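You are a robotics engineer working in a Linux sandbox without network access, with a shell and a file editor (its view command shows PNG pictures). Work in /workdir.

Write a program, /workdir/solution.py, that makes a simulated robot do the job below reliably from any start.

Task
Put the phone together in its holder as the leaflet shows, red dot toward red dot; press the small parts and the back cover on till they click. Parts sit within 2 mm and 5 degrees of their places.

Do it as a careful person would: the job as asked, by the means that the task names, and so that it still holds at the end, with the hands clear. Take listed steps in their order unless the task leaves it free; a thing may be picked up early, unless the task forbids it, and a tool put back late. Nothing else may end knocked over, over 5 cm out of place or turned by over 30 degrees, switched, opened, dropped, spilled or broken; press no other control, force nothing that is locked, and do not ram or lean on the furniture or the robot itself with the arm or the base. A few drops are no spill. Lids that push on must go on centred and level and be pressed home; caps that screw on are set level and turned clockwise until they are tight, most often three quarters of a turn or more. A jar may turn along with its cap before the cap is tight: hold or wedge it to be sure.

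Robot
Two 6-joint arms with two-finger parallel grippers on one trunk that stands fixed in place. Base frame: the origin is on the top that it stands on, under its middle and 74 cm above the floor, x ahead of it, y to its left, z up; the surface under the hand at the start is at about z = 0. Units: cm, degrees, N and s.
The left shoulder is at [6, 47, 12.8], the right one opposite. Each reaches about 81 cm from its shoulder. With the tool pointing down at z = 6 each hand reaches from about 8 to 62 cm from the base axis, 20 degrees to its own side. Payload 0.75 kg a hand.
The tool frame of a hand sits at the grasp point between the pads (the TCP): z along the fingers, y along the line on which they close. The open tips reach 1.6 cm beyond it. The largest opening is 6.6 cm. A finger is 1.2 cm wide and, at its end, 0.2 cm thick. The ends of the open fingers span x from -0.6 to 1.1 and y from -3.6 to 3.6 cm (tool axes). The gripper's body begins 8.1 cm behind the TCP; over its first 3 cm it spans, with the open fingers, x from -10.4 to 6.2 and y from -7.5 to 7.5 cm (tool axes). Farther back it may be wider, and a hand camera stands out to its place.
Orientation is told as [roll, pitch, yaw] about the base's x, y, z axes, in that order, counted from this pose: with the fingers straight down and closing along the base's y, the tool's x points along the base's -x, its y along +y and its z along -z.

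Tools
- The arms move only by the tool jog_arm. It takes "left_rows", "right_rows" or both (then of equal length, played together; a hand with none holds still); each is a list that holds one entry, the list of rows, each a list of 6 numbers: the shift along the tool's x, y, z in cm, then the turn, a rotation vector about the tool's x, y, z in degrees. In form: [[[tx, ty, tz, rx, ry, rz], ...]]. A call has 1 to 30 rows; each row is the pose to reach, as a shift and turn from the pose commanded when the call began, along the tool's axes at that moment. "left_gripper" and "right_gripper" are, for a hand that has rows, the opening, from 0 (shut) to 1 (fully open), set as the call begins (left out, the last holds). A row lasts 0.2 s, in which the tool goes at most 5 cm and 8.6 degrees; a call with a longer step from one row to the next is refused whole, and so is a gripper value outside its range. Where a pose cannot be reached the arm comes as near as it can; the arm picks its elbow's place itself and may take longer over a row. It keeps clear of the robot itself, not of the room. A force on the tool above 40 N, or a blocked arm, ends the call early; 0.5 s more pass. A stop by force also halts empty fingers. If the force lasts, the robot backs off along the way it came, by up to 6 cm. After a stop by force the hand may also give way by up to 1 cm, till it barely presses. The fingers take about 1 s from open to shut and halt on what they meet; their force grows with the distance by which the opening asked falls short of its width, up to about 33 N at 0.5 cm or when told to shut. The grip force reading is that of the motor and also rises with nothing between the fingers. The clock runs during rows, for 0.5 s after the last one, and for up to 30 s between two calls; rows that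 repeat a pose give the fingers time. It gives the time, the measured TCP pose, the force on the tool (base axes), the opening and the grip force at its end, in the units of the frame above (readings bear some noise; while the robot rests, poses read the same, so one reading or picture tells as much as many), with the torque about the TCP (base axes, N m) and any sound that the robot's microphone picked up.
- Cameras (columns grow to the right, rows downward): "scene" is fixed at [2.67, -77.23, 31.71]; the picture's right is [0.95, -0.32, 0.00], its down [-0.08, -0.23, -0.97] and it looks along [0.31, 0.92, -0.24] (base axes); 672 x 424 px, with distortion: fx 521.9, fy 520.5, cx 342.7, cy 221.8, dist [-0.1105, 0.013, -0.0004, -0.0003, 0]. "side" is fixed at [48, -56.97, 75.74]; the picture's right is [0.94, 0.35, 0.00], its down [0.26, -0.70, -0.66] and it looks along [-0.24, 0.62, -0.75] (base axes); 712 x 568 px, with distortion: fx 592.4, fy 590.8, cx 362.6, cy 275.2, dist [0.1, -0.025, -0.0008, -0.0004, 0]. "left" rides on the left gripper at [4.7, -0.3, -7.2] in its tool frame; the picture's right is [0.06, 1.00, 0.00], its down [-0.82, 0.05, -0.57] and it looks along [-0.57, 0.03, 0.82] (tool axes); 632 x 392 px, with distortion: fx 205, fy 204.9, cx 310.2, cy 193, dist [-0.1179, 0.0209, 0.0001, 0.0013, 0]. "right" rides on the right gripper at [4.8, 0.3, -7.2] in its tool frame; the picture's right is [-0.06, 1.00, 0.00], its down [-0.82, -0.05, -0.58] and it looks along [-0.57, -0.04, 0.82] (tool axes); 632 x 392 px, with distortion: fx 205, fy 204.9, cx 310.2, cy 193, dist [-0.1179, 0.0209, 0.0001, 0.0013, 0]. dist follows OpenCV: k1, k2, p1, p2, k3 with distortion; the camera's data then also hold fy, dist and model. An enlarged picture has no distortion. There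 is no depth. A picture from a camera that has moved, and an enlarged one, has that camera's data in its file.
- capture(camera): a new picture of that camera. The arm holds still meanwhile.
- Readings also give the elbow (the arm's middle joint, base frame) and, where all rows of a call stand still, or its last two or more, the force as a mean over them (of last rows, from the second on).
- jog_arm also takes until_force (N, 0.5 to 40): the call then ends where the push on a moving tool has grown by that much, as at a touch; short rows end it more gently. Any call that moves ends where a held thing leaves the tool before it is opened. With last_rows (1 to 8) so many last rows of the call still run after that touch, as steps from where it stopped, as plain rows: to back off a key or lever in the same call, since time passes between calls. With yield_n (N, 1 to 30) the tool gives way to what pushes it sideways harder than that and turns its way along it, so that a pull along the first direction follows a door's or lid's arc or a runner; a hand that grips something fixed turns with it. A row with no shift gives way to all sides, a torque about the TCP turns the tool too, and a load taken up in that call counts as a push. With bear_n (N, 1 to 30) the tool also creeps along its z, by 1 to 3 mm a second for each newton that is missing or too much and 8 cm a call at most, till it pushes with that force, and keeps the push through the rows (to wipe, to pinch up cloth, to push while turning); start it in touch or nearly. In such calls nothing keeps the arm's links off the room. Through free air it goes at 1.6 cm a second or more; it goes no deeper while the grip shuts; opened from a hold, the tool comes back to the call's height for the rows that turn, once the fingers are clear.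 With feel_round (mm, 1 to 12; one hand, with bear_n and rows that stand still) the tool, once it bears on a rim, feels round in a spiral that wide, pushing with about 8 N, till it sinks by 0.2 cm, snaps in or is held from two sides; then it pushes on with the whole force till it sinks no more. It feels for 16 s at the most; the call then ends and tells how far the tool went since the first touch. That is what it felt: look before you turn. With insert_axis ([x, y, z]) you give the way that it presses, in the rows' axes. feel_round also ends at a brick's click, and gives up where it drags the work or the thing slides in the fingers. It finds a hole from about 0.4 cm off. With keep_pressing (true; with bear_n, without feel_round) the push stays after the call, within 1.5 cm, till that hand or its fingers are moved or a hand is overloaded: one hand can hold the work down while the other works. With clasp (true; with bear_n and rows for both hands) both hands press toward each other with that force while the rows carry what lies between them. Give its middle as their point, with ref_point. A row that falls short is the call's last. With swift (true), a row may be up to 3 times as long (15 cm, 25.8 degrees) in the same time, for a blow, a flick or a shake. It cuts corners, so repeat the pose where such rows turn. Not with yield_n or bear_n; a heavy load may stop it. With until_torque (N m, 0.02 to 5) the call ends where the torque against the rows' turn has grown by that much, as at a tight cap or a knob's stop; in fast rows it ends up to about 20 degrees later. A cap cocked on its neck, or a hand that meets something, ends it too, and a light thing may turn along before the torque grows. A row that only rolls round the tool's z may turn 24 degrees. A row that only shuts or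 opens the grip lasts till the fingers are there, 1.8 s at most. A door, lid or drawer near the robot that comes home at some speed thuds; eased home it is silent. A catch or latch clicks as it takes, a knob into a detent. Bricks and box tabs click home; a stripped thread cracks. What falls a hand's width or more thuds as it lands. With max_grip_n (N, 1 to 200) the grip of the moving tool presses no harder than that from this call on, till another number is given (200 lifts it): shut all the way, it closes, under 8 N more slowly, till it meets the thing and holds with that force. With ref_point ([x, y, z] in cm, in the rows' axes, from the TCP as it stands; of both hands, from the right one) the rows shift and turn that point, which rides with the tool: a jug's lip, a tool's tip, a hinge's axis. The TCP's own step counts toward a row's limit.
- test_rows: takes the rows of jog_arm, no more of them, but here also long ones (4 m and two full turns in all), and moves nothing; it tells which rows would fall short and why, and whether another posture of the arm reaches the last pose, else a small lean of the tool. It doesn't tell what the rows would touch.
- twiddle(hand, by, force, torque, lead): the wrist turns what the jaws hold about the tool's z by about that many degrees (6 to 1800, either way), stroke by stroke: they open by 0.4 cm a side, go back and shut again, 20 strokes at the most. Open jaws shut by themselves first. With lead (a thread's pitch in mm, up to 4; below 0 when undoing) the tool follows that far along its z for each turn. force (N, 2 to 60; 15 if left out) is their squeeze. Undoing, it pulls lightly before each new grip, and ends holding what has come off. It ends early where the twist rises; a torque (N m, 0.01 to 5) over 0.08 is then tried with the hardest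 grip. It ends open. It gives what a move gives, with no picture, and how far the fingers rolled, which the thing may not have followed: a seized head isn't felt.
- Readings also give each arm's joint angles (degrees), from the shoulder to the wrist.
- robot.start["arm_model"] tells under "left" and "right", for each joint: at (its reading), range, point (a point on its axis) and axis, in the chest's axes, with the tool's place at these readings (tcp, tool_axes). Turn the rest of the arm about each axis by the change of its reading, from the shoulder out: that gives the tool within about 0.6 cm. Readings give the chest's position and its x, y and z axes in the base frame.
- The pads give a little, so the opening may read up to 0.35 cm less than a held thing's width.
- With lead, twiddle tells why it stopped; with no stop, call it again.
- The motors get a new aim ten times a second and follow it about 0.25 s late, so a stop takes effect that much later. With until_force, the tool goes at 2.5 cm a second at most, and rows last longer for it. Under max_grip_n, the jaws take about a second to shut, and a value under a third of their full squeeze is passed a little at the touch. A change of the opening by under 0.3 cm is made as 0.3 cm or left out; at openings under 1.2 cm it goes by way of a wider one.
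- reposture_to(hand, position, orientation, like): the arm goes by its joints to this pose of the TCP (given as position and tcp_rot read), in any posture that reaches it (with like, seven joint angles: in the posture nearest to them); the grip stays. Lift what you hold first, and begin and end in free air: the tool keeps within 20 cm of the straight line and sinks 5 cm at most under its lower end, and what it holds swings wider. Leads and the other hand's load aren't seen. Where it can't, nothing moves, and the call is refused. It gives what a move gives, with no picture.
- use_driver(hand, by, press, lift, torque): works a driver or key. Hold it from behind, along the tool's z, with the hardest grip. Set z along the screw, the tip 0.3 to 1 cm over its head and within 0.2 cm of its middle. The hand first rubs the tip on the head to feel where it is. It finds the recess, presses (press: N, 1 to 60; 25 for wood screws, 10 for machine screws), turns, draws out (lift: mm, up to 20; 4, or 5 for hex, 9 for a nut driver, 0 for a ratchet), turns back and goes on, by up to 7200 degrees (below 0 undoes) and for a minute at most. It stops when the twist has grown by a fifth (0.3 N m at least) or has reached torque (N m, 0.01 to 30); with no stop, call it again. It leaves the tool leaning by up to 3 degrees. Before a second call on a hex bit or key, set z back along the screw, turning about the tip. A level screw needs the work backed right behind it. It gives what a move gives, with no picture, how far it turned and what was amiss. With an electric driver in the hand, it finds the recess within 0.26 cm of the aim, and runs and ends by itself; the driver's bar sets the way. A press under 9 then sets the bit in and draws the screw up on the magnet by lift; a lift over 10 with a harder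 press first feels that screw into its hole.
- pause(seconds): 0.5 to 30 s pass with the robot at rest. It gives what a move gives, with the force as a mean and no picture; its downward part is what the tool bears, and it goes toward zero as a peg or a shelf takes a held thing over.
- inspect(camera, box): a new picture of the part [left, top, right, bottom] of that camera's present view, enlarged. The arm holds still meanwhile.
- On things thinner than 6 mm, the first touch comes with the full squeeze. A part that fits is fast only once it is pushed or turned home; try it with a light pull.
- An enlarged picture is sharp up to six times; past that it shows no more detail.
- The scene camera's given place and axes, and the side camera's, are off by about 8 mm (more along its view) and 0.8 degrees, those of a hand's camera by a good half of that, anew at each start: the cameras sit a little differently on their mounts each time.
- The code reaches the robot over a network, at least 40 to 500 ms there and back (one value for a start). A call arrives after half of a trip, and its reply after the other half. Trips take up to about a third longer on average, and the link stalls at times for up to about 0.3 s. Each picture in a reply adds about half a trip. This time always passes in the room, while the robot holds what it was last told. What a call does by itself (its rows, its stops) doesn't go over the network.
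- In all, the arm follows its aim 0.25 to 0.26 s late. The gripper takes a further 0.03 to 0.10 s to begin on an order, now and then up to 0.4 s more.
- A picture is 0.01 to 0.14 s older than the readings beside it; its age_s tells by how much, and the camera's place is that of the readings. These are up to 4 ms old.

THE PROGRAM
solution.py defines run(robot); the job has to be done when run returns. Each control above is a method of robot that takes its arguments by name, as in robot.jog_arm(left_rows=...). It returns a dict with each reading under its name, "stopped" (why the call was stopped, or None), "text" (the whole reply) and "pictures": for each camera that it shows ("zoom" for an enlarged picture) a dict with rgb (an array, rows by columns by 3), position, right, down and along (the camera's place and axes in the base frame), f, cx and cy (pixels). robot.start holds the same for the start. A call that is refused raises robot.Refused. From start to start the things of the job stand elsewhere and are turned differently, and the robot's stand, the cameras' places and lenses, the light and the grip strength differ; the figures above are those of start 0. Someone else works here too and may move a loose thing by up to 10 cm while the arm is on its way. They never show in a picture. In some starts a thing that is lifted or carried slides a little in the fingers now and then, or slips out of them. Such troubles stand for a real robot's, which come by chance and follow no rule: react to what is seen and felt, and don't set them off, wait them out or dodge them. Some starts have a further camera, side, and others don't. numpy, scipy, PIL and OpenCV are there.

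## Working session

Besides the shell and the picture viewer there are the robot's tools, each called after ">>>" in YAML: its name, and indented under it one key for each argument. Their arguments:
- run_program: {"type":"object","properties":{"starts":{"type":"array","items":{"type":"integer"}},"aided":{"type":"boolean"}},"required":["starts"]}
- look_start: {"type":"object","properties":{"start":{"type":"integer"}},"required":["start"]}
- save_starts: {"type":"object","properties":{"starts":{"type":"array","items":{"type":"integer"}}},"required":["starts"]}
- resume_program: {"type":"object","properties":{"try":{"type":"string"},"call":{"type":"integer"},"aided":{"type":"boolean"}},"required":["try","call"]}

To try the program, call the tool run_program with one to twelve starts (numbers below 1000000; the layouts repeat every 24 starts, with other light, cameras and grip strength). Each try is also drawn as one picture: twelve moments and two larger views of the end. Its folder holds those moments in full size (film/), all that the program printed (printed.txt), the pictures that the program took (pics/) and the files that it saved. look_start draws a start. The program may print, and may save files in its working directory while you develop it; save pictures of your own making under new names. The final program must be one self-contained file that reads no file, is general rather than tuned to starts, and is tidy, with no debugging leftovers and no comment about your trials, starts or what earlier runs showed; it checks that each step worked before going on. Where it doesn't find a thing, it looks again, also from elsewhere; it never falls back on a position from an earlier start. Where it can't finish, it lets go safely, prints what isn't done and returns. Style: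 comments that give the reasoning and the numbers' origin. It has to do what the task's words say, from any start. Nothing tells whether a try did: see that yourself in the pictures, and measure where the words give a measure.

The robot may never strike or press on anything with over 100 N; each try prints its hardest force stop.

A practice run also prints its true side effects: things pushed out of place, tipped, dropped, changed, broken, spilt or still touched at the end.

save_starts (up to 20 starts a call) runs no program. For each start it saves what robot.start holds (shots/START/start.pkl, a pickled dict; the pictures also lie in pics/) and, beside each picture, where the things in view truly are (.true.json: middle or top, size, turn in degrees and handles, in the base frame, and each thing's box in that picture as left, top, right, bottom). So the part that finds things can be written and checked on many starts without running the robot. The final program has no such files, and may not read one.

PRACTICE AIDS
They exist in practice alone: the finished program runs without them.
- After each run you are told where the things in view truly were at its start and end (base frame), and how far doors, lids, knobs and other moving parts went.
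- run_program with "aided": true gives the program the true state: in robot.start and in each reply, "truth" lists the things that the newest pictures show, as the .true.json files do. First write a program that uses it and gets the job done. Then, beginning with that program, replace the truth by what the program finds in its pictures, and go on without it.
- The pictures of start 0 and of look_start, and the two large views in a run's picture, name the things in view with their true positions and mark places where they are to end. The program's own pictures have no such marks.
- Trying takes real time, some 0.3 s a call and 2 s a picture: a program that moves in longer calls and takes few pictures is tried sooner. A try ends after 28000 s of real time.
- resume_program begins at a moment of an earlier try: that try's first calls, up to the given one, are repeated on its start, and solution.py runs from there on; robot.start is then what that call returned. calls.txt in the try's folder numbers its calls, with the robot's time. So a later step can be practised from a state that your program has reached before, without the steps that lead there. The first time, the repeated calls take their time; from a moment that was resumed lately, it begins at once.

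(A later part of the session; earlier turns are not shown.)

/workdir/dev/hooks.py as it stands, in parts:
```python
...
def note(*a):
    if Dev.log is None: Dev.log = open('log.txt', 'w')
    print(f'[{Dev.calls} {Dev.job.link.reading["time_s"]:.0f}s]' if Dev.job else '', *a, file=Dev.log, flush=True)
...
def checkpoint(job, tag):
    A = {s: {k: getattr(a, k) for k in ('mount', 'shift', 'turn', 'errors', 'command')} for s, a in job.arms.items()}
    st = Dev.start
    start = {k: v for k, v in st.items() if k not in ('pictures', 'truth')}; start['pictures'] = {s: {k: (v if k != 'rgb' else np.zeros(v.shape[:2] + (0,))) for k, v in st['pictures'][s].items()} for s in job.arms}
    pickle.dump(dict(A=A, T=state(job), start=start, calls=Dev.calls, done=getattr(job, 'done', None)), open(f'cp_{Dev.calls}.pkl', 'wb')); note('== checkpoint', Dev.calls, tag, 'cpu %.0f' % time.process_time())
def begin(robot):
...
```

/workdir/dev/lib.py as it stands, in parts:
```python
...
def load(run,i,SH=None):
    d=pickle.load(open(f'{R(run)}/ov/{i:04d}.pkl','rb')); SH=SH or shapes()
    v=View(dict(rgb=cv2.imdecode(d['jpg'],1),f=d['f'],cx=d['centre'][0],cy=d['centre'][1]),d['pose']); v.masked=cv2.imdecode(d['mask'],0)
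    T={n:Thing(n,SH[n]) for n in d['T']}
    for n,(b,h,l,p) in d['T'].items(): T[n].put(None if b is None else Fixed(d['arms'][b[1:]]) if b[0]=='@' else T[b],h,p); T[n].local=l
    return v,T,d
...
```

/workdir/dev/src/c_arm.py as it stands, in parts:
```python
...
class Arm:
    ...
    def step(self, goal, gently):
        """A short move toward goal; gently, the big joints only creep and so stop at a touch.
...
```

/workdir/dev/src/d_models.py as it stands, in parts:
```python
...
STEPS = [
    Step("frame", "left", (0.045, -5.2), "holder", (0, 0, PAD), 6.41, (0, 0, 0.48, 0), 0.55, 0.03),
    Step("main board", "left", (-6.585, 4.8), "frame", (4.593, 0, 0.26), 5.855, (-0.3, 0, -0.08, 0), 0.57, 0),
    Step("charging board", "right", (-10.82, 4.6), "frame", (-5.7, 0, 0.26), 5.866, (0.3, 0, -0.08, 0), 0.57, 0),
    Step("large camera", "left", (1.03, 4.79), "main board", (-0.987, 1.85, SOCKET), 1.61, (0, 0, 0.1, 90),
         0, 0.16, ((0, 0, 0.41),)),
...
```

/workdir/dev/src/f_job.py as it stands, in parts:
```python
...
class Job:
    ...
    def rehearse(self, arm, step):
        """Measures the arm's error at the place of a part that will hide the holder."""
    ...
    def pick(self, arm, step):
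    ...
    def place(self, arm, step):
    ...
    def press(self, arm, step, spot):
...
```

```bash
cd /workdir/dev; cat src/f_job.py; cat hooks.py mk3.py r1.py
```

```text
# ---------------------------------------------------------------- the job

TRANSIT = 6.0  # height of the fingertips on the way: well over the holder with all on it
OWN = np.eye(4)
# How far a thing may be from where it is expected (cm and degrees, in its own frame).
LYING = [0.04, 0.04, 0.001, 0.01, 0.01, 0.7]
HELD = [0.1, 0.04, 0.03, 0.5, 1.5, 1.0]
LET_GO = [0.1, 0.1, 0.06, 2, 2, 3]
HOME = [0.04, 0.04, 0.02, 0.3, 0.3, 1.5]


class Job:
    def __init__(self, robot):
        self.link = Link(robot)
        self.arms = {side: Arm(self.link, side) for side in BOARDS}
        self.holder = Thing("holder", HOLDER)
        self.things = {"holder": self.holder}
        for side, size in BOARDS.items():
            self.things[side] = Thing(side, board(*size))
        for step in STEPS:
            self.things[step.name] = Thing(step.name, SHAPES[step.name], self.things[step.board],
                                           pose(*step.slot, PEDESTAL), LYING)

    def on(self, site):
        return [thing for thing in self.things.values() if thing.site is site]

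    # ---- looking

    def survey(self, arm, site):
        """Finds a board or the holder from high above."""
        holder = site is self.holder
        size, height, side = ((15.3, 7.7), PAD, 0) if holder else (BOARDS[site.name], 0.4, arm.sign)
        for x, y in ((24, 3), (16, 0), (32, 6)) if holder else ((24, 24), (15, 24), (32, 30), (22, 38)):
            arm.travel(pose(x, y * arm.sign, 26 if holder else 30))
            view, old = arm.picture(), site.home
            rough = likeliest_place(view, *size, height, side)[1]
            found = []
            for flip in range(0, 360, 90 if abs(size[0] - size[1]) < 2 else 180):
                site.put(None, rough @ pose(yaw=flip))
                loose = {site: ([1.5, 1.5, 1.5, 4, 4, 4], inv(site.pose) @ view.pose)}
                fit([view], [site], loose, (2, 1.4, 0.8, 0.5))
                share = fit([view], self.on(site), loose, (0.7, 0.5, 0.3))
                # The holder's ends differ by the red dot alone.
                dot = view.colours(view.project(apply(site.local, [[[8.7, 0, 0.87]]])))[0, 0] @ RED
                found.append((dot if holder else share, share, site.local))
            _, share, seen = max(found, key=lambda candidate: candidate[0])
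            site.put(None, old)
            if share > 0.5:
                if old is None or not holder:
                    # What tilts the site in the picture is the hand's own error.
                    hand = pose(*arm.pose[:3, 3])
                    upright = twist([0, 0, 0, *np.degrees(np.cross(seen[:3, 2], [0, 0, 1]))])
                    level = hand @ upright @ inv(hand) @ seen
                    site.home = pose(*level[:2, 3], 0, yaw_of(level))
                site.local = seen
                arm.correct([view], site)
                return
        raise Trouble(f"the {site.name} {'was' if holder else 'board was'} not found")

    def locate(self, arm, site):
        """Measures the hand's pose from the whole picture, after a long move."""
        view, found = arm.picture().without(self.on(arm)), []
        loose = {site: ([1, 1, 0.5, 1.5, 1.5, 1.5], inv(site.home) @ arm.pose)}
        for x, y, coarse in ((0, 0, ()), (0, 0, (3, 2.5, 2, 1.4, 1)), (1, 0, ()), (-1, 0, ()), (0, 1, ()), (0, -1, ())):
            site.local = pose(x, y) @ site.home
            if coarse:
                fit([view], [site], loose, coarse)
            found.append((fit([view], self.on(site), loose, (1, 0.7, 0.5, 0.35, 0.2, 0.1)), site.local))
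            if found[-1][0] > 0.75:
                break
        share, seen = max(found, key=lambda candidate: candidate[0])
        site.local = seen if share > 0.45 else site.home
        arm.correct([view], site)
        return share > 0.45

    def look(self, arm, site, at, doubt=0.3):
        """Measures the hand's pose finely from a thing and what is round it; these may have moved too."""
        view = arm.picture(at.corners(max(1.2, 3.5 - at.shape.half.max())))
        for part in self.on(arm):
            self.measure([view], part, HELD, (0.12, 0.07, 0.04, 0.03))
        view, things = view.without(self.on(arm)), self.on(site)
        loose = {site: (doubt * np.array([1, 1, 0.7, 1.5, 1.5, 2]), inv(site.home) @ arm.pose)}
        fit([view], things, loose, doubt * np.array([1.5, 1, 0.6]))
        loose.update({thing: (thing.play, OWN) for thing in things if thing.play})
        if fit([view], things, loose, (0.1, 0.06, 0.04, 0.03)) < 0.3:
            site.local = site.home
            raise Trouble(f"the {arm.side} hand lost sight of the {site.name}")
        arm.correct([view], site)
        return view

    def measure(self, views, thing, play, reaches=(0.3, 0.2, 0.1, 0.06, 0.03, 0.03)):
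        """Measures a thing's pose in views whose own poses are known; returns how well it fits."""
        others = [other for other in self.on(thing.site) if other is not thing]
        return fit(views, [thing], {thing: (play, OWN)}, reaches, others)

    # ---- moving

    def rise(self, arm):
        if arm.pose[2, 3] < TRANSIT - 1:
            arm.travel(pose(z=TRANSIT - arm.pose[2, 3]) @ arm.pose, 1.5)

    def park(self, arm):
        self.rise(arm)
        arm.travel(pose(28, 42 * arm.sign, 22), 4)

    def approach(self, arm, site, goal, opening=None):
        """Brings the hand over goal at the height for transit."""
        for other in self.arms.values():
            if other is not arm and other.pose[1, 3] * other.sign < 38:
                self.park(other)
        self.rise(arm)
        over = pose(z=TRANSIT - goal[2, 3]) @ goal
        arm.recall(site, over)
        arm.travel(over, opening=opening)
        arm.aim(arm.command)

    def hand_on(self, arm, step, spot, yaw, beside):
        """The hand's pose in a part's frame, leaning as far as the reach to its seat calls for.

        The lowest corner of leaning fingers is what touches, so that comes to the spot, or beside
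        it by this much toward the low side.
        """
        seat = self.things[step.seat].pose @ pose(*step.place)
        arm.recall(self.holder, seat)
        upright = min((pose(*spot, yaw + flip) for flip in (0, 180)), key=lambda T: abs(arm.wound(seat @ T)))
        lean = arm.lean_for(pose(z=1) @ seat @ upright, [0, 1, 0], EASY_STRETCH)
        low = -np.sign(lean[2, 0]) * min(1, tilt_of(lean) / 5)
        hand = upright @ pose(low * beside) @ lean @ pose(-0.5 * low)
        return pose(z=spot[2] - apply(hand, [[0.5, 0, 0], [-0.5, 0, 0]])[:, 2].min()) @ hand

    def grip_for(self, arm, step):
        return self.hand_on(arm, step, step.grip[:3], step.grip[3], 0.15)

    def rehearse(self, arm, step):
        """Measures the arm's error at the place of a part that will hide the holder."""
        goal = pose(z=0.8) @ self.things[step.seat].pose @ pose(*step.place) @ self.grip_for(arm, step)
        self.approach(arm, self.holder, goal, FULL_OPENING)
        if not self.locate(arm, self.holder):
            raise Trouble("holder lost")
        arm.travel(goal, 1.0)
        self.look(arm, self.holder, self.holder)

    def pick(self, arm, step):
        part = self.things[step.name]
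        site, grip = part.site, self.grip_for(arm, step)
        opening = min(FULL_OPENING, step.width + 1.0)
        self.approach(arm, site, part.pose @ grip, opening)
        if not self.locate(arm, site):
            raise Trouble("board lost")
        arm.travel(pose(z=1.8) @ part.pose @ grip, 1.5)
        if self.measure([self.look(arm, site, part)], part, [0.3, 0.3, 0.001, 0.01, 0.01, 3]) < 0.5:
            raise Trouble("part lost")
        part.home = part.local
        top = part.shape.top - step.grip[2]
        arm.settle(pose(z=top + 0.5) @ part.pose @ grip, 0.1, 0.15)
        self.look(arm, site, part, 0.12)
        if opening - step.width < 0.5:
            arm.settle(pose(z=top + 0.15) @ part.pose @ grip, 0.04, 0.06, lane=0.1)
            self.look(arm, site, part, 0.08)
            arm.settle(part.pose @ grip, 0.1, 0.04, lane=0.06)
        else:
            arm.settle(pose(z=0.1) @ part.pose @ grip, 0.1, 0.08, lane=0.15)
        self.look(arm, site, part, 0.08)
        arm.settle(part.pose @ grip, 0.06, 0.035, lane=0.1)
        arm.grip(0, max_grip_n=step.squeeze)
        part.play = [0.15, 0.15, 0.01, 0.5, 0.5, 2]
        self.look(arm, site, part, 0.08)
        part.put(arm, inv(arm.pose) @ part.pose)
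        arm.travel(pose(z=2.5) @ arm.pose, 0.7)
        return self.measure([arm.picture(part.corners(0.5))], part, HELD)

    def place(self, arm, step):
        part, seat, holder = self.things[step.name], self.things[step.seat], self.holder

        def hand_for(height):
            return seat.pose @ pose(*step.place) @ pose(z=height) @ inv(part.local)

        half = part.shape.half.max()
        self.approach(arm, holder, hand_for(0))
        tips = rectangle(inv(part.local), 0.5, step.width / 2)
        release = max(step.drop, step.ledge - tips[:, 2].min())
        if half > 5:
            arm.recall(holder, hand_for(release))
        else:
            if not self.locate(arm, holder):
                raise Trouble("holder lost")
            arm.travel(hand_for(release + 1.5), 1.5)
            self.look(arm, holder, part)
        turn = min(0.7, np.degrees(0.02 / half))
        arm.travel(hand_for(release + 0.9), 1.0)
        arm.settle(hand_for(release + 0.5), 0.1, 0.15)
        self.look(arm, holder, part, 0.12)
        arm.settle(hand_for(release + 0.12), 0.06, 0.06, lane=0.1)
        self.look(arm, holder, part, 0.06)
        for _ in range(2):
            arm.settle(hand_for(release), 0.025, 0.04, turn, lane=0.03)
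            self.look(arm, holder, part, 0.05)
        arm.settle(hand_for(release), 0.03, 0.06, turn, lane=0.03)
        arm.grip(min(FULL_OPENING, step.width + 0.45))
        part.put(seat, pose(z=0.08 * bool(step.presses)) @ pose(*step.place), LET_GO)
        self.look(arm, holder, part, 0.08)
        start = arm.pose
        if step.width > 6:
            arm.settle(pose(z=part.shape.top - step.grip[2] + 0.15) @ start, 0.1, 0.08, lane=0.07)
        arm.travel(pose(z=2.0) @ start, 0.7)
        arm.grip(FULL_OPENING)
        share = self.measure([self.look(arm, holder, part)], part, LET_GO)
        if not step.presses:
            part.put(seat, pose(*step.place), LYING)
        return share

    def press(self, arm, step, spot):
        part, holder = self.things[step.name], self.holder
        hand = self.hand_on(arm, step, spot, step.grip[3], 0)
        if np.linalg.norm((arm.pose - part.pose @ hand)[:2, 3]) > 2:
            self.approach(arm, holder, part.pose @ hand, FULL_OPENING)
            self.locate(arm, holder)
        arm.travel(pose(z=1.2) @ part.pose @ hand, 1.0)
        self.look(arm, holder, part)
        goal = part.pose @ hand
        arm.grip(0, max_grip_n=15)
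        arm.settle(pose(z=0.5) @ goal, 0.1, 0.15)
        arm.settle(pose(z=0.1) @ goal, 0.07, 0.08, lane=0.1)
        clicked = arm.push(np.arange(4, 34, 3))
        arm.travel(pose(z=2.0) @ goal, 0.7)
        arm.grip(FULL_OPENING)
        if clicked and spot == step.presses[-1]:
            part.home = pose(*step.place)
        self.measure([self.look(arm, holder, part)], part, LET_GO)
        if clicked and spot == step.presses[-1]:
            part.play = HOME
        return clicked

    def prepare(self):
        for arm in self.arms.values():
            arm.aim(pose(28, 42 * arm.sign, 22))
            if not arm.calibrate():
                raise Trouble(f"the {arm.side} camera does not see its fingers")
        for side, arm in self.arms.items():
            self.survey(arm, self.things[side])
            self.survey(arm, self.holder)
            self.park(arm)


# ======== development hooks
import pickle, base64, os, sys, traceback, zlib, time
np.set_printoptions(precision=2, suppress=True, linewidth=200)
class Dev:
    lastc = '-'; calls = 0; pics = 0; log = None; job = None; seen = []; views = []
def note(*a):
    if Dev.log is None: Dev.log = open('log.txt', 'w')
    print(f'[{Dev.calls} {Dev.job.link.reading["time_s"]:.0f}s]' if Dev.job else '', *a, file=Dev.log, flush=True)
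_call = Link.call
def call(self, control, **k):
    try: r = _call(self, control, **k)
    except self.robot.Refused as e: Dev.calls += 1; note('   REFUSED', control, e); raise
    Dev.calls += 1; Dev.lastc = control
    extra = [l for l in r['text'].split('\n') if not l.startswith(('left', 'right', 'chest', 'time_s', 'stops so far'))]
    if control != 'inspect' and (extra or r.get('stopped')): note('   REPLY', control, r.get('stopped'), extra)
    return r
Link.call = call
def state(job): return {n: (None if t.base is None else t.base.name if isinstance(t.base, Thing) else '@' + t.base.side, t.home, t.local, t.play) for n, t in job.things.items()}
def record(view, things, others, tag, arm=None):
    """Saves the picture and all poses; overlays are drawn offline."""
    os.makedirs('ov', exist_ok=True)
    pickle.dump(dict(jpg=cv2.imencode('.jpg', view.rgb.astype('u1'), [1, 96, cv2.IMWRITE_JPEG_SAMPLING_FACTOR, cv2.IMWRITE_JPEG_SAMPLING_FACTOR_444])[1], mask=cv2.imencode('.png', view.masked)[1], f=view.f, centre=view.centre, pose=view.pose,
                     T=state(Dev.job), arms={s: a.pose for s, a in Dev.job.arms.items()}, things=[t.name for t in things], others=[t.name for t in others], tag=tag, calls=Dev.calls), open(f'ov/{Dev.pics:04d}.pkl', 'wb'))
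    Dev.pics += 1; return Dev.pics - 1
_fit = fit
def fit(views, things, loose, reaches, others=()):
    share = _fit(views, things, loose, reaches, others); Dev.last = (views, things, others, share); return share
def wrapm(cls, name, after):
    f = getattr(cls, name)
    def g(self, *a, **k):
        c = Dev.calls; r = f(self, *a, **k); after(self, r, Dev.calls - c, *a, **k); return r
    setattr(cls, name, g)
def off(t): return untwist(inv(t.home) @ t.local)
def after_look(job, r, n, arm, site, at, *a, **k):
    near = [t for t in job.on(site) if t.play and (t is at or t.name in ('frame', 'main board', 'charging board') and site is job.holder)]
    note('  look', arm.side, site.name, record(r, job.on(site), [], 'look'), 'share %.2f' % Dev.last[3], 'shift', arm.shift, 'turn', untwist(arm.turn)[3:], 'z %.2f' % arm.pose[2, 3], *['| %s %.2f %s' % (t.name[:4], t.share, (off(t) * [100, 100, 100, 10, 10, 10]).round().astype(int)[[0, 1, 5]]) for t in near])
def after_locate(job, r, n, arm, site, *a, **k):
    note('  locate', arm.side, site.name, r, record(Dev.last[0][0], job.on(site), [], 'locate') if site.local is not None else '', 'share %.2f' % Dev.last[3], 'shift', arm.shift, 'turn', untwist(arm.turn)[3:])
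def after_measure(job, r, n, views, thing, *a, **k):
    v, b, o, s = Dev.last
    note('  measure', thing.name, 'in', getattr(thing.base, 'name', 'hand'), record(v[-1], b, o, 'measure'), 'share %.2f' % s, 'off', off(thing), 'local', untwist(inv(thing.local))[:3] if isinstance(thing.base, Arm) else thing.local[:3, 3])
def after_settle(arm, r, n, goal, *a, **k):
    note('  settle', r, n, 'calls', np.array(a), k, 'z %.2f' % goal[2, 3], 'miss', arm.pose[:3, 3] - goal[:3, 3], untwist(inv(goal) @ arm.pose)[3:].round(1), 'F', arm.reading('contact_force')); note('        trace', ' '.join(Dev.seen)); Dev.seen.clear()
def after_grip(arm, r, n, *a, **k): note('  grip', a, k, arm.reading('opening'), arm.reading('gripper_force'))
def after_calibrate(arm, r, n): note('  calibrate', arm.side, r, 'share %.2f' % Dev.last[3], untwist(Dev.last[1][0].local))
wrapm(Job, 'look', after_look); wrapm(Job, 'locate', after_locate); wrapm(Job, 'survey', after_locate); wrapm(Job, 'measure', after_measure); wrapm(Arm, 'calibrate', after_calibrate)
_play = Arm.play
def play(self, commands, *a, **k):
    r = _play(self, commands, *a, **k)
    if sys._getframe(1).f_code.co_name == 'push': Dev.seen.append('(%d %d %d|%.0f)' % (*(self.pose[:3, 3] - Dev.push0) * 100, self.reading('contact_force')[2]))
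    return r
Arm.play = play
_push = Arm.push
def push(self, *a, **k):
    Dev.push0 = self.pose[:3, 3]; r = _push(self, *a, **k); note('     push', r, 'from', Dev.push0, *Dev.seen); Dev.seen.clear(); return r
Arm.push = push
_miss = Arm.miss
def miss(self, goal):
    m = _miss(self, goal)
    if sys._getframe(1).f_code.co_name == 'settle': Dev.seen.append('%s(%d %d %d)' % (Dev.lastc[0], *(-m[:3] * 100)))
    return m
Arm.miss = miss
wrapm(Arm, 'settle', after_settle); wrapm(Arm, 'grip', after_grip)
def checkpoint(job, tag):
    A = {s: {k: getattr(a, k) for k in ('mount', 'shift', 'turn', 'errors', 'command')} for s, a in job.arms.items()}
    st = Dev.start
    start = {k: v for k, v in st.items() if k not in ('pictures', 'truth')}; start['pictures'] = {s: {k: (v if k != 'rgb' else np.zeros(v.shape[:2] + (0,))) for k, v in st['pictures'][s].items()} for s in job.arms}
    pickle.dump(dict(A=A, T=state(job), start=start, calls=Dev.calls, done=getattr(job, 'done', None)), open(f'cp_{Dev.calls}.pkl', 'wb')); note('== checkpoint', Dev.calls, tag, 'cpu %.0f' % time.process_time())
def begin(robot):
    if RESUME is None:
        Dev.start = robot.start; Dev.job = Job(robot); return Dev.job
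    c = pickle.loads(zlib.decompress(base64.b64decode(RESUME)))
    class R:
        start = start0 = c['start']; Refused = robot.Refused
        def __getattr__(s, k): return getattr(robot, k)
    Dev.start = c['start']; job = Dev.job = Job(R()); Dev.calls = c['calls']
    job.link.reading = robot.start if 'left_position' in robot.start else None
    if job.link.reading is None: job.link.call('pause', seconds=0.5)
    for s, a in job.arms.items(): a.__dict__.update(c['A'][s])
    if c.get('done') is not None: job.done = c['done']
    for n, (b, h, l, p) in c['T'].items(): job.things[n].put(None if b is None else job.arms[b[1:]] if b[0] == '@' else job.things[b], h, p); job.things[n].local = l
    return job
import sys,glob,base64,zlib
# usage: mk3.py main.py [checkpoint]
s=''.join(open(f).read() for f in sorted(glob.glob('/workdir/dev/src/*.py')))
if len(sys.argv)>1:
    s+=open('/workdir/dev/hooks.py').read()
    s+='RESUME = %r\n'%(base64.b64encode(zlib.compress(open(sys.argv[2],'rb').read())).decode() if len(sys.argv)>2 else None)
    s+=open('/workdir/dev/'+sys.argv[1]).read()
compile(s,'s','exec'); open('/workdir/solution.py','w').write(s)
def run(robot):
    job=begin(robot)
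    if RESUME is None: job.prepare()
    todo=[s for s in STEPS[:LAST] if getattr(job.things[s.name].site,'name','')!='holder']
    try:
      for step in todo:
        a=job.arms[step.board]
        if job.things[step.name].base is not a:
            checkpoint(job,'pick '+step.name)
            if step.width>6: job.rehearse(a,step)
            note('picked',job.pick(a,step))
        checkpoint(job,'place '+step.name); note('placed',job.place(a,step))
        for spot in step.presses: checkpoint(job,'press '+step.name); note('pressed',job.press(a,step,spot))
    finally: checkpoint(job,'end')
LAST=11
```

```bash
cd /workdir; ls; ls dev | head -100; ls runs | tail -30; cat start0/pics/000_side.true.json 2>/dev/null | head -50; ls dev/shots 2>/dev/null | head -3; ls shots/0 shots/0/pics
```

```text
dev
pics
runs
shots
solution.py
start0
a10.py
a11.py
a12.py
a13.py
a14.py
a15.py
a16.py
a17.py
a18.py
a19.py
a2.py
a20.py
a3.py
a3b.py
a4.py
a5.py
a6.py
a7.py
a8.py
a9.py
an.py
an2.py
an3.py
an4.py
b1.py
b2.py
b3.py
ba.py
c1.py
c2.py
cal_f.py
cal_m.py
cal_tab.py
e1.py
e10.py
e11.py
e12.py
e13.py
e14.py
e15.py
e16.py
e17.py
e18.py
e19.py
e2.py
e20.py
e3.py
e4.py
e5.py
e6.py
e7.py
e8.py
e9.py
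hooks.py
k.py
kin.py
layouts.pkl
leaf.png
lg.sh
lib.py
lib0.py
m.png
m0.py
m0.txt
m1.png
m1.py
mk.sh
mk2.sh
mk3.py
mont.py
mont_left0.png
mont_left1.png
mont_right0.png
mont_right1.png
mont_scene0.png
mont_scene1.png
mont_side0.png
mont_side1.png
mounts.pkl
ov.py
params.json
plot.py
poses.pkl
r1.py
r2.py
r3.py
r4.py
r5.py
r6.py
rect.py
src
src_v3
src_v5
sum.py
t1.py
t2.py
t3.py
t4.py
t5.py
t6.py
064_start0
065_start0
066_start0
067_start0
068_start0
069_start0
070_start0
071_start0
072_start0
073_start0
074_start0
075_start0
076_start0
077_start0
078_start0
079_start0
080_start0
081_start0
082_start0
082_start1
082_start2
082_start3
082_start4
082_start5
083_start0
084_start0
085_start0
086_start0
087_start0
088_start0
shots/0:
pics
start.pkl

shots/0/pics:
000_left.json
000_left.png
000_left.true.json
000_right.json
000_right.png
000_right.true.json
000_scene.json
000_scene.png
000_scene.true.json
000_side.json
000_side.png
000_side.true.json
```

View /workdir/start0/pics/000_side.png

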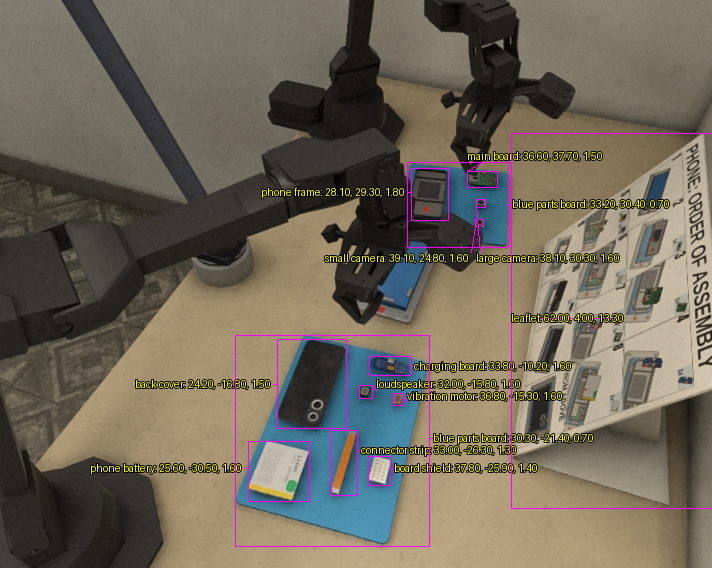

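View /workdir/dev/leaf.png

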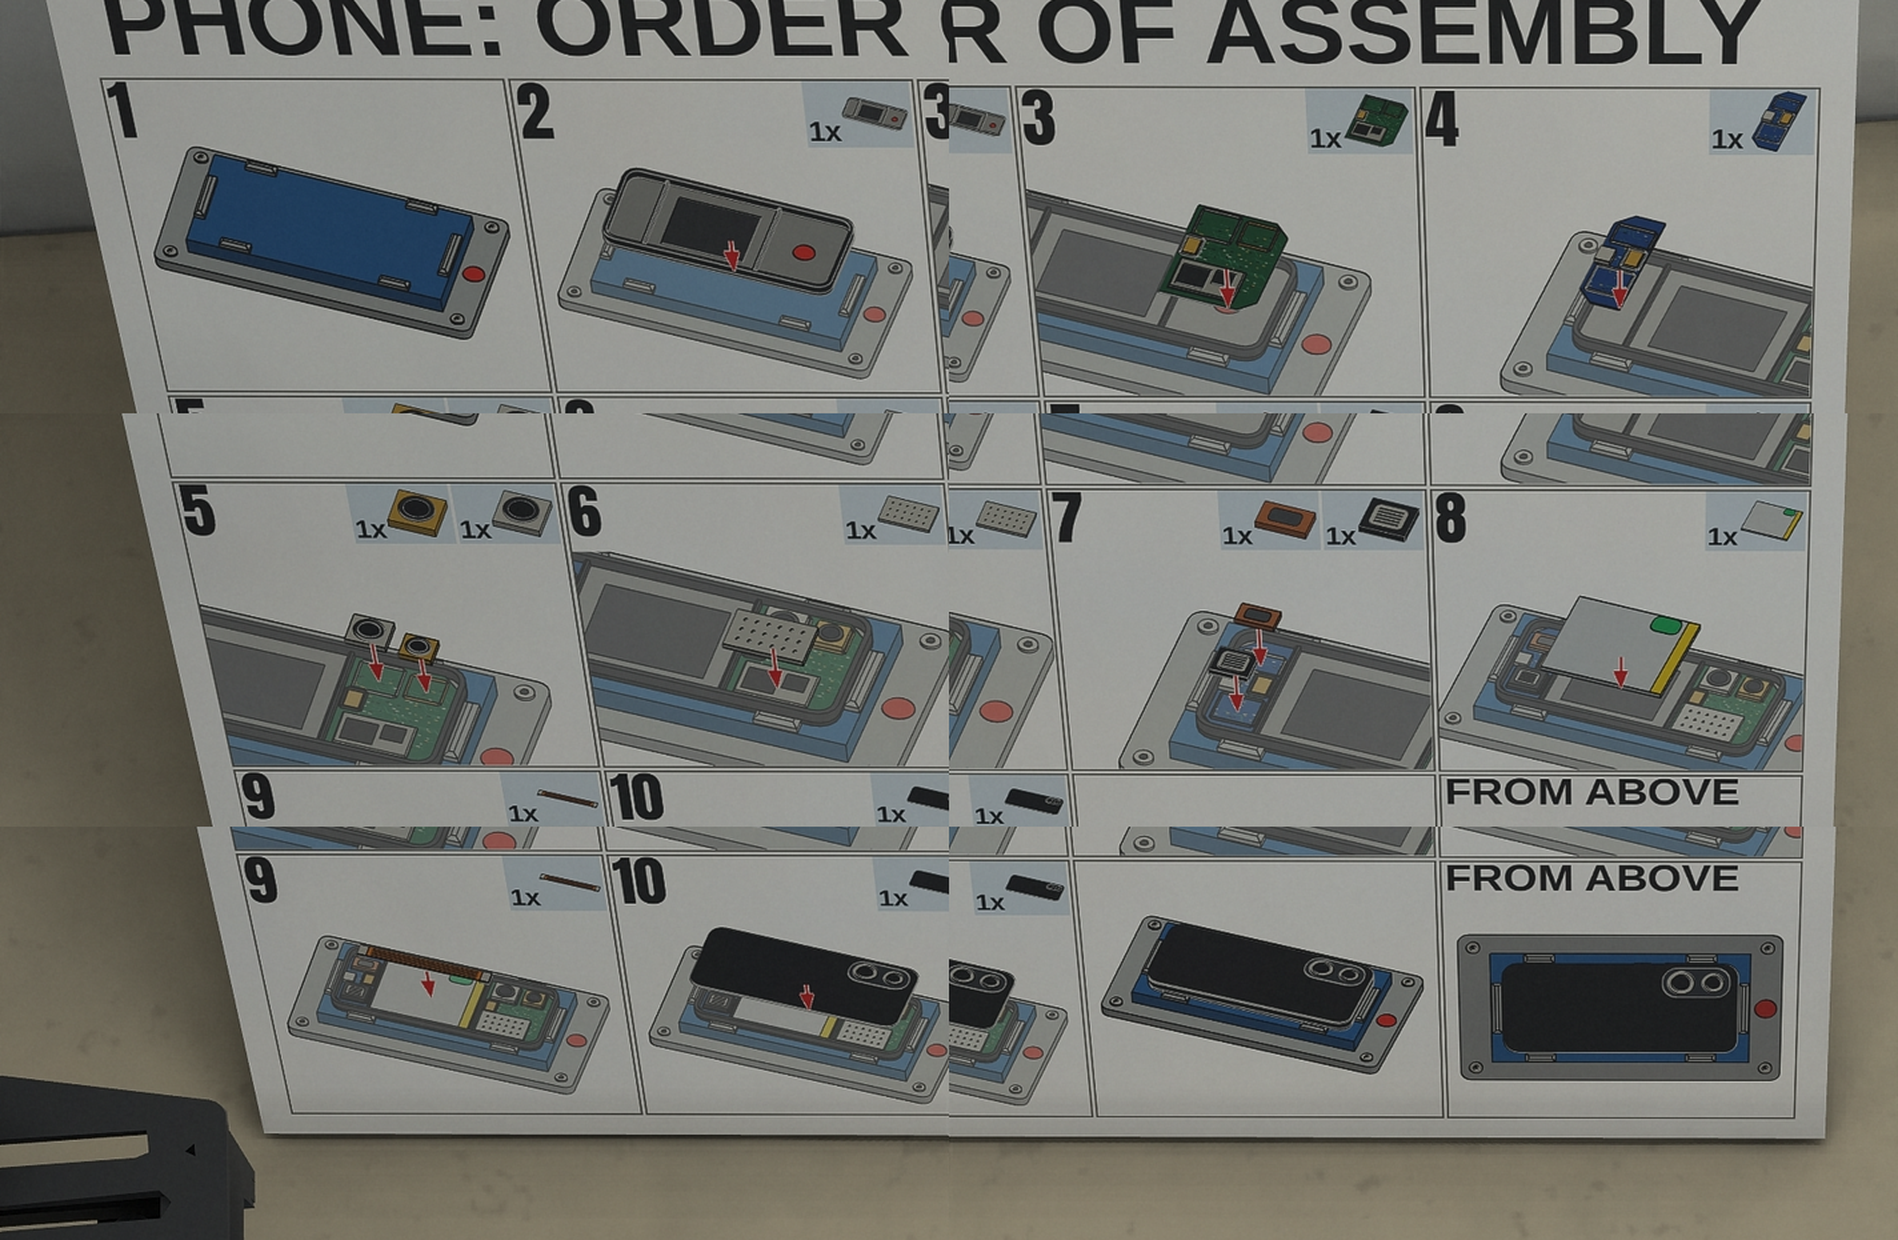

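```bash
cd /workdir; cat shots/0/pics/000_side.true.json | python3 -c "
import json,sys
for t in json.load(sys.stdin): print(t)
"; cat dev/r6.py; cat dev/r2.py; cat dev/lg.sh; ls runs/088_start0; cat runs/088_start0/calls.txt | tail -3
```

```text
time_s
things
def run(robot):
    job=begin(robot); h=job.holder; part=job.things['connector strip']; step=STEPS[9]
    arm=job.arms['right']
    M=job.things['frame']; M.put(h,pose(z=2.058),LYING)
    for n in ('main board','charging board'): job.things[n].put(M,job.things[n].home@pose(z=-0.005),LYING)
    step.grip=(0,0,-0.28,0); step.squeeze=200
    if part.base is not arm: note('picked',job.pick(arm,step)); checkpoint(job,'in hand')
    def nominal():
        a=apply(job.things['main board'].local,[-1.63,0.296,0]); b=apply(job.things['charging board'].local,[0.545,0.295,0])
        return pose(*((a+b)/2)[:2],0.66,np.degrees(np.arctan2(a[1]-b[1],a[0]-b[0]))),np.linalg.norm(a-b)
    def hand_for(z,x=0,y=0): return M.pose@nominal()[0]@pose(x,y,z)@inv(part.local)
    job.approach(arm,h,hand_for(0)); job.locate(arm,h); arm.travel(hand_for(1.7),1.5); job.look(arm,h,part)
    arm.settle(hand_for(0.6),0.1,0.15); job.look(arm,h,part,0.12)
    arm.settle(hand_for(0.25),0.05,0.06,lane=0.08); job.look(arm,h,part,0.06)
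    arm.settle(hand_for(0.14),0.03,0.05,0.3,lane=0.04); job.look(arm,h,part,0.05)
    note('nominal',untwist(nominal()[0]),nominal()[1])
    joints=arm.joints; share=-np.degrees(arm.chain.forward(joints)[1][2])/100/STIFFNESS
    trim=np.zeros(3); k=0
    plan=[(f,0,0) for f in (1,2,3,4,5,6,6,7,7,8,8,10,10,13,13,16,16,20,20)]+[(f,x,y) for x,y in ((.08,0),(0,.08),(-.08,0),(0,-.08),(0,0)) for f in (3,3,6,6,10,14)]
    for f,x,y in plan:
        C=arm.chain.forward(arm.lead(joints,f*share))[0]
        C=pose(*trim[:2],0)@pose(*C[:3,3],trim[2])@pose(*-C[:3,3])@C
        st=arm.play([C]*4); k+=1
        if k%3==0: job.look(arm,h,part,0.05)
        m=arm.miss(hand_for(0,x,y)); trim+=0.7*m[[0,1,5]]
        note('  f',f,x,y,untwist(inv(M.pose@nominal()[0])@part.pose).round(3),arm.reading('contact_force'),st,trim)
        if st or job.link.clicks: break
    arm.play([arm.chain.forward(arm.lead(joints,s*f*share))[0] for s in (0.6,0.3,0)])
    arm.grip(1.5); arm.travel(pose(z=2)@arm.pose,0.7); arm.grip(FULL_OPENING); job.measure([job.look(arm,h,part)],part,LET_GO) if 0 else None
def run(robot):
    job=begin(robot); h=job.holder; F=job.things['frame'].pose; part=job.things['connector strip']; step=STEPS[9]
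    b,a=job.arms['right'],job.arms['left']
    b.aim(b.read)
    note('placed',job.place(b,step)); checkpoint(job,'laid')
    job.approach(a,h,part.pose@pose(4.06,0,3,0),FULL_OPENING)
    def shots(tag):
        note('shot',tag,record(a.picture(part.corners(0.6)),job.on(h),[],tag),a.pose[:3,3],a.reading('contact_force'))
    for x,lean,yaw,opening in ((4.06,0,0,0),(0,0,0,0)):
        hand=min((pose(x,0,0.038,yaw+f) for f in (0,180)),key=lambda T:abs(a.wound(part.pose@T)))@twist([0,0,0,0,lean,0])
        P=F@pose(*part.local[:2,3],0.73,yaw_of(part.local))
        a.travel(pose(z=3)@P@hand,2); a.aim(a.command); job.locate(a,h); a.travel(pose(z=1.2)@P@hand,1); job.look(a,h,part)
        goal=P@hand; a.grip(opening,max_grip_n=15); a.settle(pose(z=0.5)@goal,0.1,0.15); job.look(a,h,part,0.1); a.settle(pose(z=0.1)@goal,0.04,0.06,lane=0.05)
        shots('free'); joints=a.joints; share=-np.degrees(a.chain.forward(joints)[1][2])/100/STIFFNESS
        for f in (0.5,1,2,3,4,5.5,7,10,14,18,24,30,34):
            st=a.play([a.chain.forward(a.lead(joints,f*share))[0]]*4)
            note('  f',f,untwist(inv(F)@a.pose@pose(yaw=-yaw_of(hand))).round(3),a.reading('contact_force'),st)
            if f in (1,3,7,24): shots('f%.1f'%f)
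            if st or job.link.clicks: break
        a.play([a.chain.forward(a.lead(joints,s*f*share))[0] for s in (0.6,0.3,0)])
        a.travel(pose(z=2)@goal,0.7); a.grip(FULL_OPENING); job.measure([job.look(a,h,part)],part,LET_GO)
        if job.link.clicks: break
#!/bin/bash
# lg.sh run pattern
grep -E "${2:-settle|checkpoint|REPLY|picked|placed|pressed|push}" /workdir/runs/$1*/log.txt -h | sed -e 's/ F \[.*//' -e 's/calls.*z /z /' -e "s/\['heard', 'pictures'\]//"
calls.txt
cp_332.pkl
film
film.png
log.txt
ov
pics
printed.txt
solution.py
467 710.2 s jog_arm
468 712.1 s jog_arm
469 714.1 s jog_arm
```

```bash
cd /workdir/dev; grep -h "push" ../runs/052*/log.txt ../runs/054*/log.txt ../runs/058*/log.txt | cut -c1-260; grep -h -E "REPLY|placed|picked|measure back" ../runs/058*/log.txt | cut -c1-220 | tail -20
cat > r7.py <<'E'
def run(robot):
    job=begin(robot); h=job.holder; step=STEPS[10]; part=job.things[step.name]; a=job.arms['right']
    step.grip=(0,0,-0.65,0)
    if part.site is not h:
        job.rehearse(a,step); note('picked',job.pick(a,step)); checkpoint(job,'in hand')
        note('placed',job.place(a,step)); checkpoint(job,'laid')
    for spot in ((0,0,.075),(-5,0,.075),(4.5,-1,.075),(0,0,.075)):
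        note('pressed',spot,job.press(a,step,spot))
    checkpoint(job,'end')
E
python3 mk3.py r7.py ../runs/063_start0/cp_1034.pkl
```

```text
[405 647s]      push True from [30.97  5.37  3.09] (-2 8 -23|3) (-3 9 -25|6) (-4 8 -28|10) (-3 3 -38|16) (-4 9 -26|0)
[510 843s]      push True from [30.88  3.28  3.04] (-3 10 -20|5) (-2 10 -22|6) (-3 12 -25|9) (-1 9 -33|14) (1 7 -30|0)
[616 999s]      push True from [27.62  4.45  2.85] (0 0 -18|5) (-2 -5 -19|8) (-3 -5 -22|10) (-5 -6 -25|13) (-5 -2 -32|17) (-12 -12 -7|-1)
[709 1171s]      push True from [30.32 14.83  3.2 ] (-6 -9 -22|6) (-3 -6 -25|10) (-7 -12 -26|12) (-7 -10 -29|13) (-1 -14 -5|0)
[800 1344s]      push True from [27.33 14.69  3.18] (-5 -6 -17|4) (-4 -3 -23|11) (-6 -6 -25|10) (-4 1 -29|13) (0 -13 -22|-1)
[1016 1661s]      push False from [29.31  6.27  2.9 ] (-2 -8 -16|4) (-2 -8 -17|9) (-2 -6 -19|14) (-2 -6 -19|13) (-2 -7 -20|17) (-2 -7 -21|22) (-4 -6 -20|26) (-4 -5 -20|25) (-4 -5 -21|31) (-4 -4 -21|36) (-1 -4 -15|2)
[1051 1714s]      push False from [29.17 14.35  3.05] (-1 0 -14|9) (-2 0 -14|8) (-3 -1 -16|10) (-4 0 -17|15) (-4 0 -17|19) (-4 0 -17|18) (-5 0 -18|25) (-5 0 -18|26) (-6 0 -19|28) (-6 0 -19|30) (-4 -7 -10|-1)
[1171 1921s]      push True from [28.95  9.29  3.36] (-3 -6 -13|4) (-3 -6 -15|8) (-3 -6 -17|14) (-3 -7 -17|14) (-4 -8 -18|16) (-4 -8 -19|19) (-3 -5 -27|21) (-5 -3 -8|0)
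[941 1561s] picked 0.82
[972 1605s]    REPLY reposture_to stopped (right hand): the held thing left the tool; the commanded pose is now the measured one ['stopped (right hand): the held thing left the tool; the commanded pose is now the measure
[990 1623s] placed 0.3776595744680851
[1070 1738s]   measure back cover in right 33 share 1.00 off [-0.  0. -0.  0. -0. -0.] local [-5.2  -5.62  1.4 ]
[1106 1804s]   measure back cover in hand 38 share 1.00 off [ 0.   -0.    0.01  0.22  0.24  0.02] local [-0.32 -0.02 -0.03]
[1106 1804s] picked 1.0
[1115 1816s]   measure back cover in hand 39 share 1.00 off [ 0.01 -0.01 -0.    0.22  0.22  0.04] local [-0.33 -0.02 -0.02]
[1121 1824s]   measure back cover in hand 41 share 1.00 off [ 0.01 -0.01 -0.    0.22  0.21  0.05] local [-0.33 -0.02 -0.02]
[1125 1827s]   measure back cover in hand 43 share 0.99 off [ 0.01 -0.01 -0.    0.22  0.28  0.05] local [-0.33 -0.01 -0.02]
[1130 1832s]   measure back cover in hand 45 share 0.97 off [ 0.01 -0.01 -0.    0.22  0.29  0.05] local [-0.33 -0.02 -0.02]
[1151 1880s]   measure back cover in frame 49 share 0.95 off [0.02 0.01 0.08 0.13 0.09 0.16] local [0.02 0.01 1.  ]
[1151 1880s] placed 0.9487951807228916
[1170 1920s]    REPLY jog_arm None ['heard: snap, pop']
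[1171 1921s]    REPLY jog_arm None ['heard: pop']
[1172 1923s]    REPLY jog_arm None ['heard: snap']
[1175 1926s]   measure back cover in frame 52 share 0.95 off [ 0.01 -0.    0.15  0.11  0.11  0.13] local [ 0.01 -0.    0.99]
```

>>> resume_program:
  try: "063_start0"
  call: 1034

```text
start 0: the program ran to its end; ended at 2068 s after 246 calls; force stops 0; side effects: none; picture: runs/089_start0/film.png
truly, at the start (base frame, cm): phone frame middle [28.1, 29.3, 1.8], turned -79.0 degrees; main board middle [36.6, 37.7, 1.5], turned -79.0 degrees; charging board middle [33.8, -10.2, 1.6], turned -84.0 degrees; phone battery middle [25.6, -30.5, 1.6], turned -84.0 degrees; large camera middle [38.1, 30.3, 1.6], turned -79.0 degrees; small camera middle [39.1, 24.8, 1.6], turned -79.0 degrees; loudspeaker middle [32.0, -15.8, 1.6], turned -84.0 degrees; vibration motor middle [36.8, -15.3, 1.6], turned -84.0 degrees; board shield middle [37.8, -25.9, 1.4], turned -84.0 degrees; connector strip middle [33.0, -26.3, 1.3], turned -84.0 degrees; back cover middle [24.2, -16.8, 1.5], turned -84.0 degrees; blue parts board middle [30.3, -21.4, 0.7], turned -84.0 degrees; blue parts board middle [33.2, 30.4, 0.7], turned -79.0 degrees; leaflet middle [62.0, 4.0, 13.3], turned -87.0 degrees
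truly, at the end (base frame, cm): phone frame middle [28.9, 8.5, 2.4], turned -90.0 degrees; main board middle [28.9, 3.8, 2.4], turned -90.0 degrees; charging board middle [28.9, 14.1, 2.4], turned -90.0 degrees; phone battery middle [28.9, 9.5, 2.5], turned -90.0 degrees; large camera middle [30.7, 4.8, 2.6], turned -88.0 degrees; small camera middle [30.7, 2.9, 2.6], turned -90.0 degrees; loudspeaker middle [27.4, 14.1, 2.5], turned -90.0 degrees; vibration motor middle [30.5, 14.1, 2.5], turned -90.0 degrees; board shield middle [27.3, 4.2, 2.5], turned -90.0 degrees; connector strip middle [29.1, 9.5, 2.7], turned -90.0 degrees; back cover middle [28.9, 8.5, 2.9], turned -90.0 degrees; blue parts board middle [33.2, 30.4, 0.7], turned -79.0 degrees; blue parts board middle [30.2, -21.5, 0.7], turned -85.0 degrees; leaflet middle [62.0, 4.0, 13.3], turned -87.0 degrees
```

```bash
cd /workdir/dev; grep -h -E "REPLY|placed|picked|pressed|measure back|push|checkpoint" ../runs/089*/log.txt | cut -c1-330
```

```text
[1049 1685s]   measure back cover in right 4 share 1.00 off [ 0.    0.   -0.    0.   -0.   -0.03] local [-5.2  -5.62  1.4 ]
[1082 1738s]   measure back cover in hand 9 share 1.00 off [-0.    0.    0.    0.01 -0.01 -0.02] local [-0.29 -0.02 -0.58]
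[1082 1738s] picked 1.0
[1082 1738s] == checkpoint 1082 in hand cpu 1
[1088 1746s]   measure back cover in hand 10 share 1.00 off [ 0.01 -0.   -0.   -0.   -0.05  0.  ] local [-0.31 -0.02 -0.58]
[1094 1754s]   measure back cover in hand 12 share 0.99 off [ 0.01 -0.   -0.   -0.01 -0.05  0.01] local [-0.31 -0.02 -0.58]
[1104 1766s]   measure back cover in hand 14 share 1.00 off [ 0.01 -0.   -0.   -0.02 -0.06 -0.  ] local [-0.31 -0.02 -0.58]
[1113 1774s]   measure back cover in hand 16 share 1.00 off [ 0.01 -0.   -0.    0.01 -0.06  0.01] local [-0.31 -0.02 -0.58]
[1153 1884s]   measure back cover in frame 20 share 0.96 off [-0.    0.01  0.09  0.19  0.11  0.04] local [-0.    0.01  1.01]
[1153 1884s] placed 0.9635258358662614
[1153 1884s] == checkpoint 1153 laid cpu 2
[1176 1919s]    REPLY jog_arm None ['heard: snap']
[1177 1921s]      push True from [28.87  9.26  3.31] (-1 -3 -6|5) (-1 -4 -7|8) (-1 -3 -9|13) (0 -2 -10|15) (0 -2 -10|18) (0 -3 -11|19) (-1 -3 -13|23) (1 0 -23|29) (0 -1 -17|1)
[1181 1926s]   measure back cover in frame 23 share 0.94 off [ 0.01  0.02  0.04 -0.05  0.06  0.05] local [0.01 0.02 0.88]
[1181 1926s] pressed (0, 0, 0.075) True
[1212 1976s]      push False from [28.81 14.23  3.3 ] (-2 -4 -11|7) (-1 -4 -11|10) (-3 -4 -13|10) (-3 -4 -14|16) (-3 -4 -15|16) (-3 -3 -15|20) (-3 -3 -15|22) (-4 -3 -16|24) (-2 0 -15|30) (-2 0 -16|32) (8 13 50|0)
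[1216 1981s]   measure back cover in frame 27 share 0.93 off [ 0.01 -0.    0.04 -0.01  0.04  0.14] local [ 0.01 -0.    0.88]
[1216 1981s] pressed (-5, 0, 0.075) False
[1241 2018s]      push False from [28.14  4.19  2.98] (5 3 -2|6) (5 2 -3|9) (4 2 -3|13) (5 1 -4|15) (5 1 -5|19) (5 2 -5|22) (4 1 -5|22) (2 -3 -6|24) (2 -3 -7|28) (2 -4 -6|30) (1 -6 -1|1)
[1245 2023s]   measure back cover in frame 31 share 0.94 off [-0.    0.01  0.04 -0.38 -0.07 -0.09] local [-0.    0.01  0.88]
[1245 2023s] pressed (4.5, -1, 0.075) False
[1276 2062s]      push False from [28.95  9.19  3.19] (-1 0 -8|6) (-1 0 -9|9) (-1 0 -10|11) (-2 0 -12|15) (-2 0 -12|17) (-2 0 -12|22) (-2 0 -12|21) (-3 0 -14|25) (-1 0 -14|29) (-1 0 -14|31) (0 0 -11|4)
[1280 2068s]   measure back cover in frame 35 share 0.95 off [ 0.01 -0.01  0.04  0.09  0.09  0.08] local [ 0.01 -0.01  0.88]
[1280 2068s] pressed (0, 0, 0.075) False
[1280 2068s] == checkpoint 1280 end cpu 3
```

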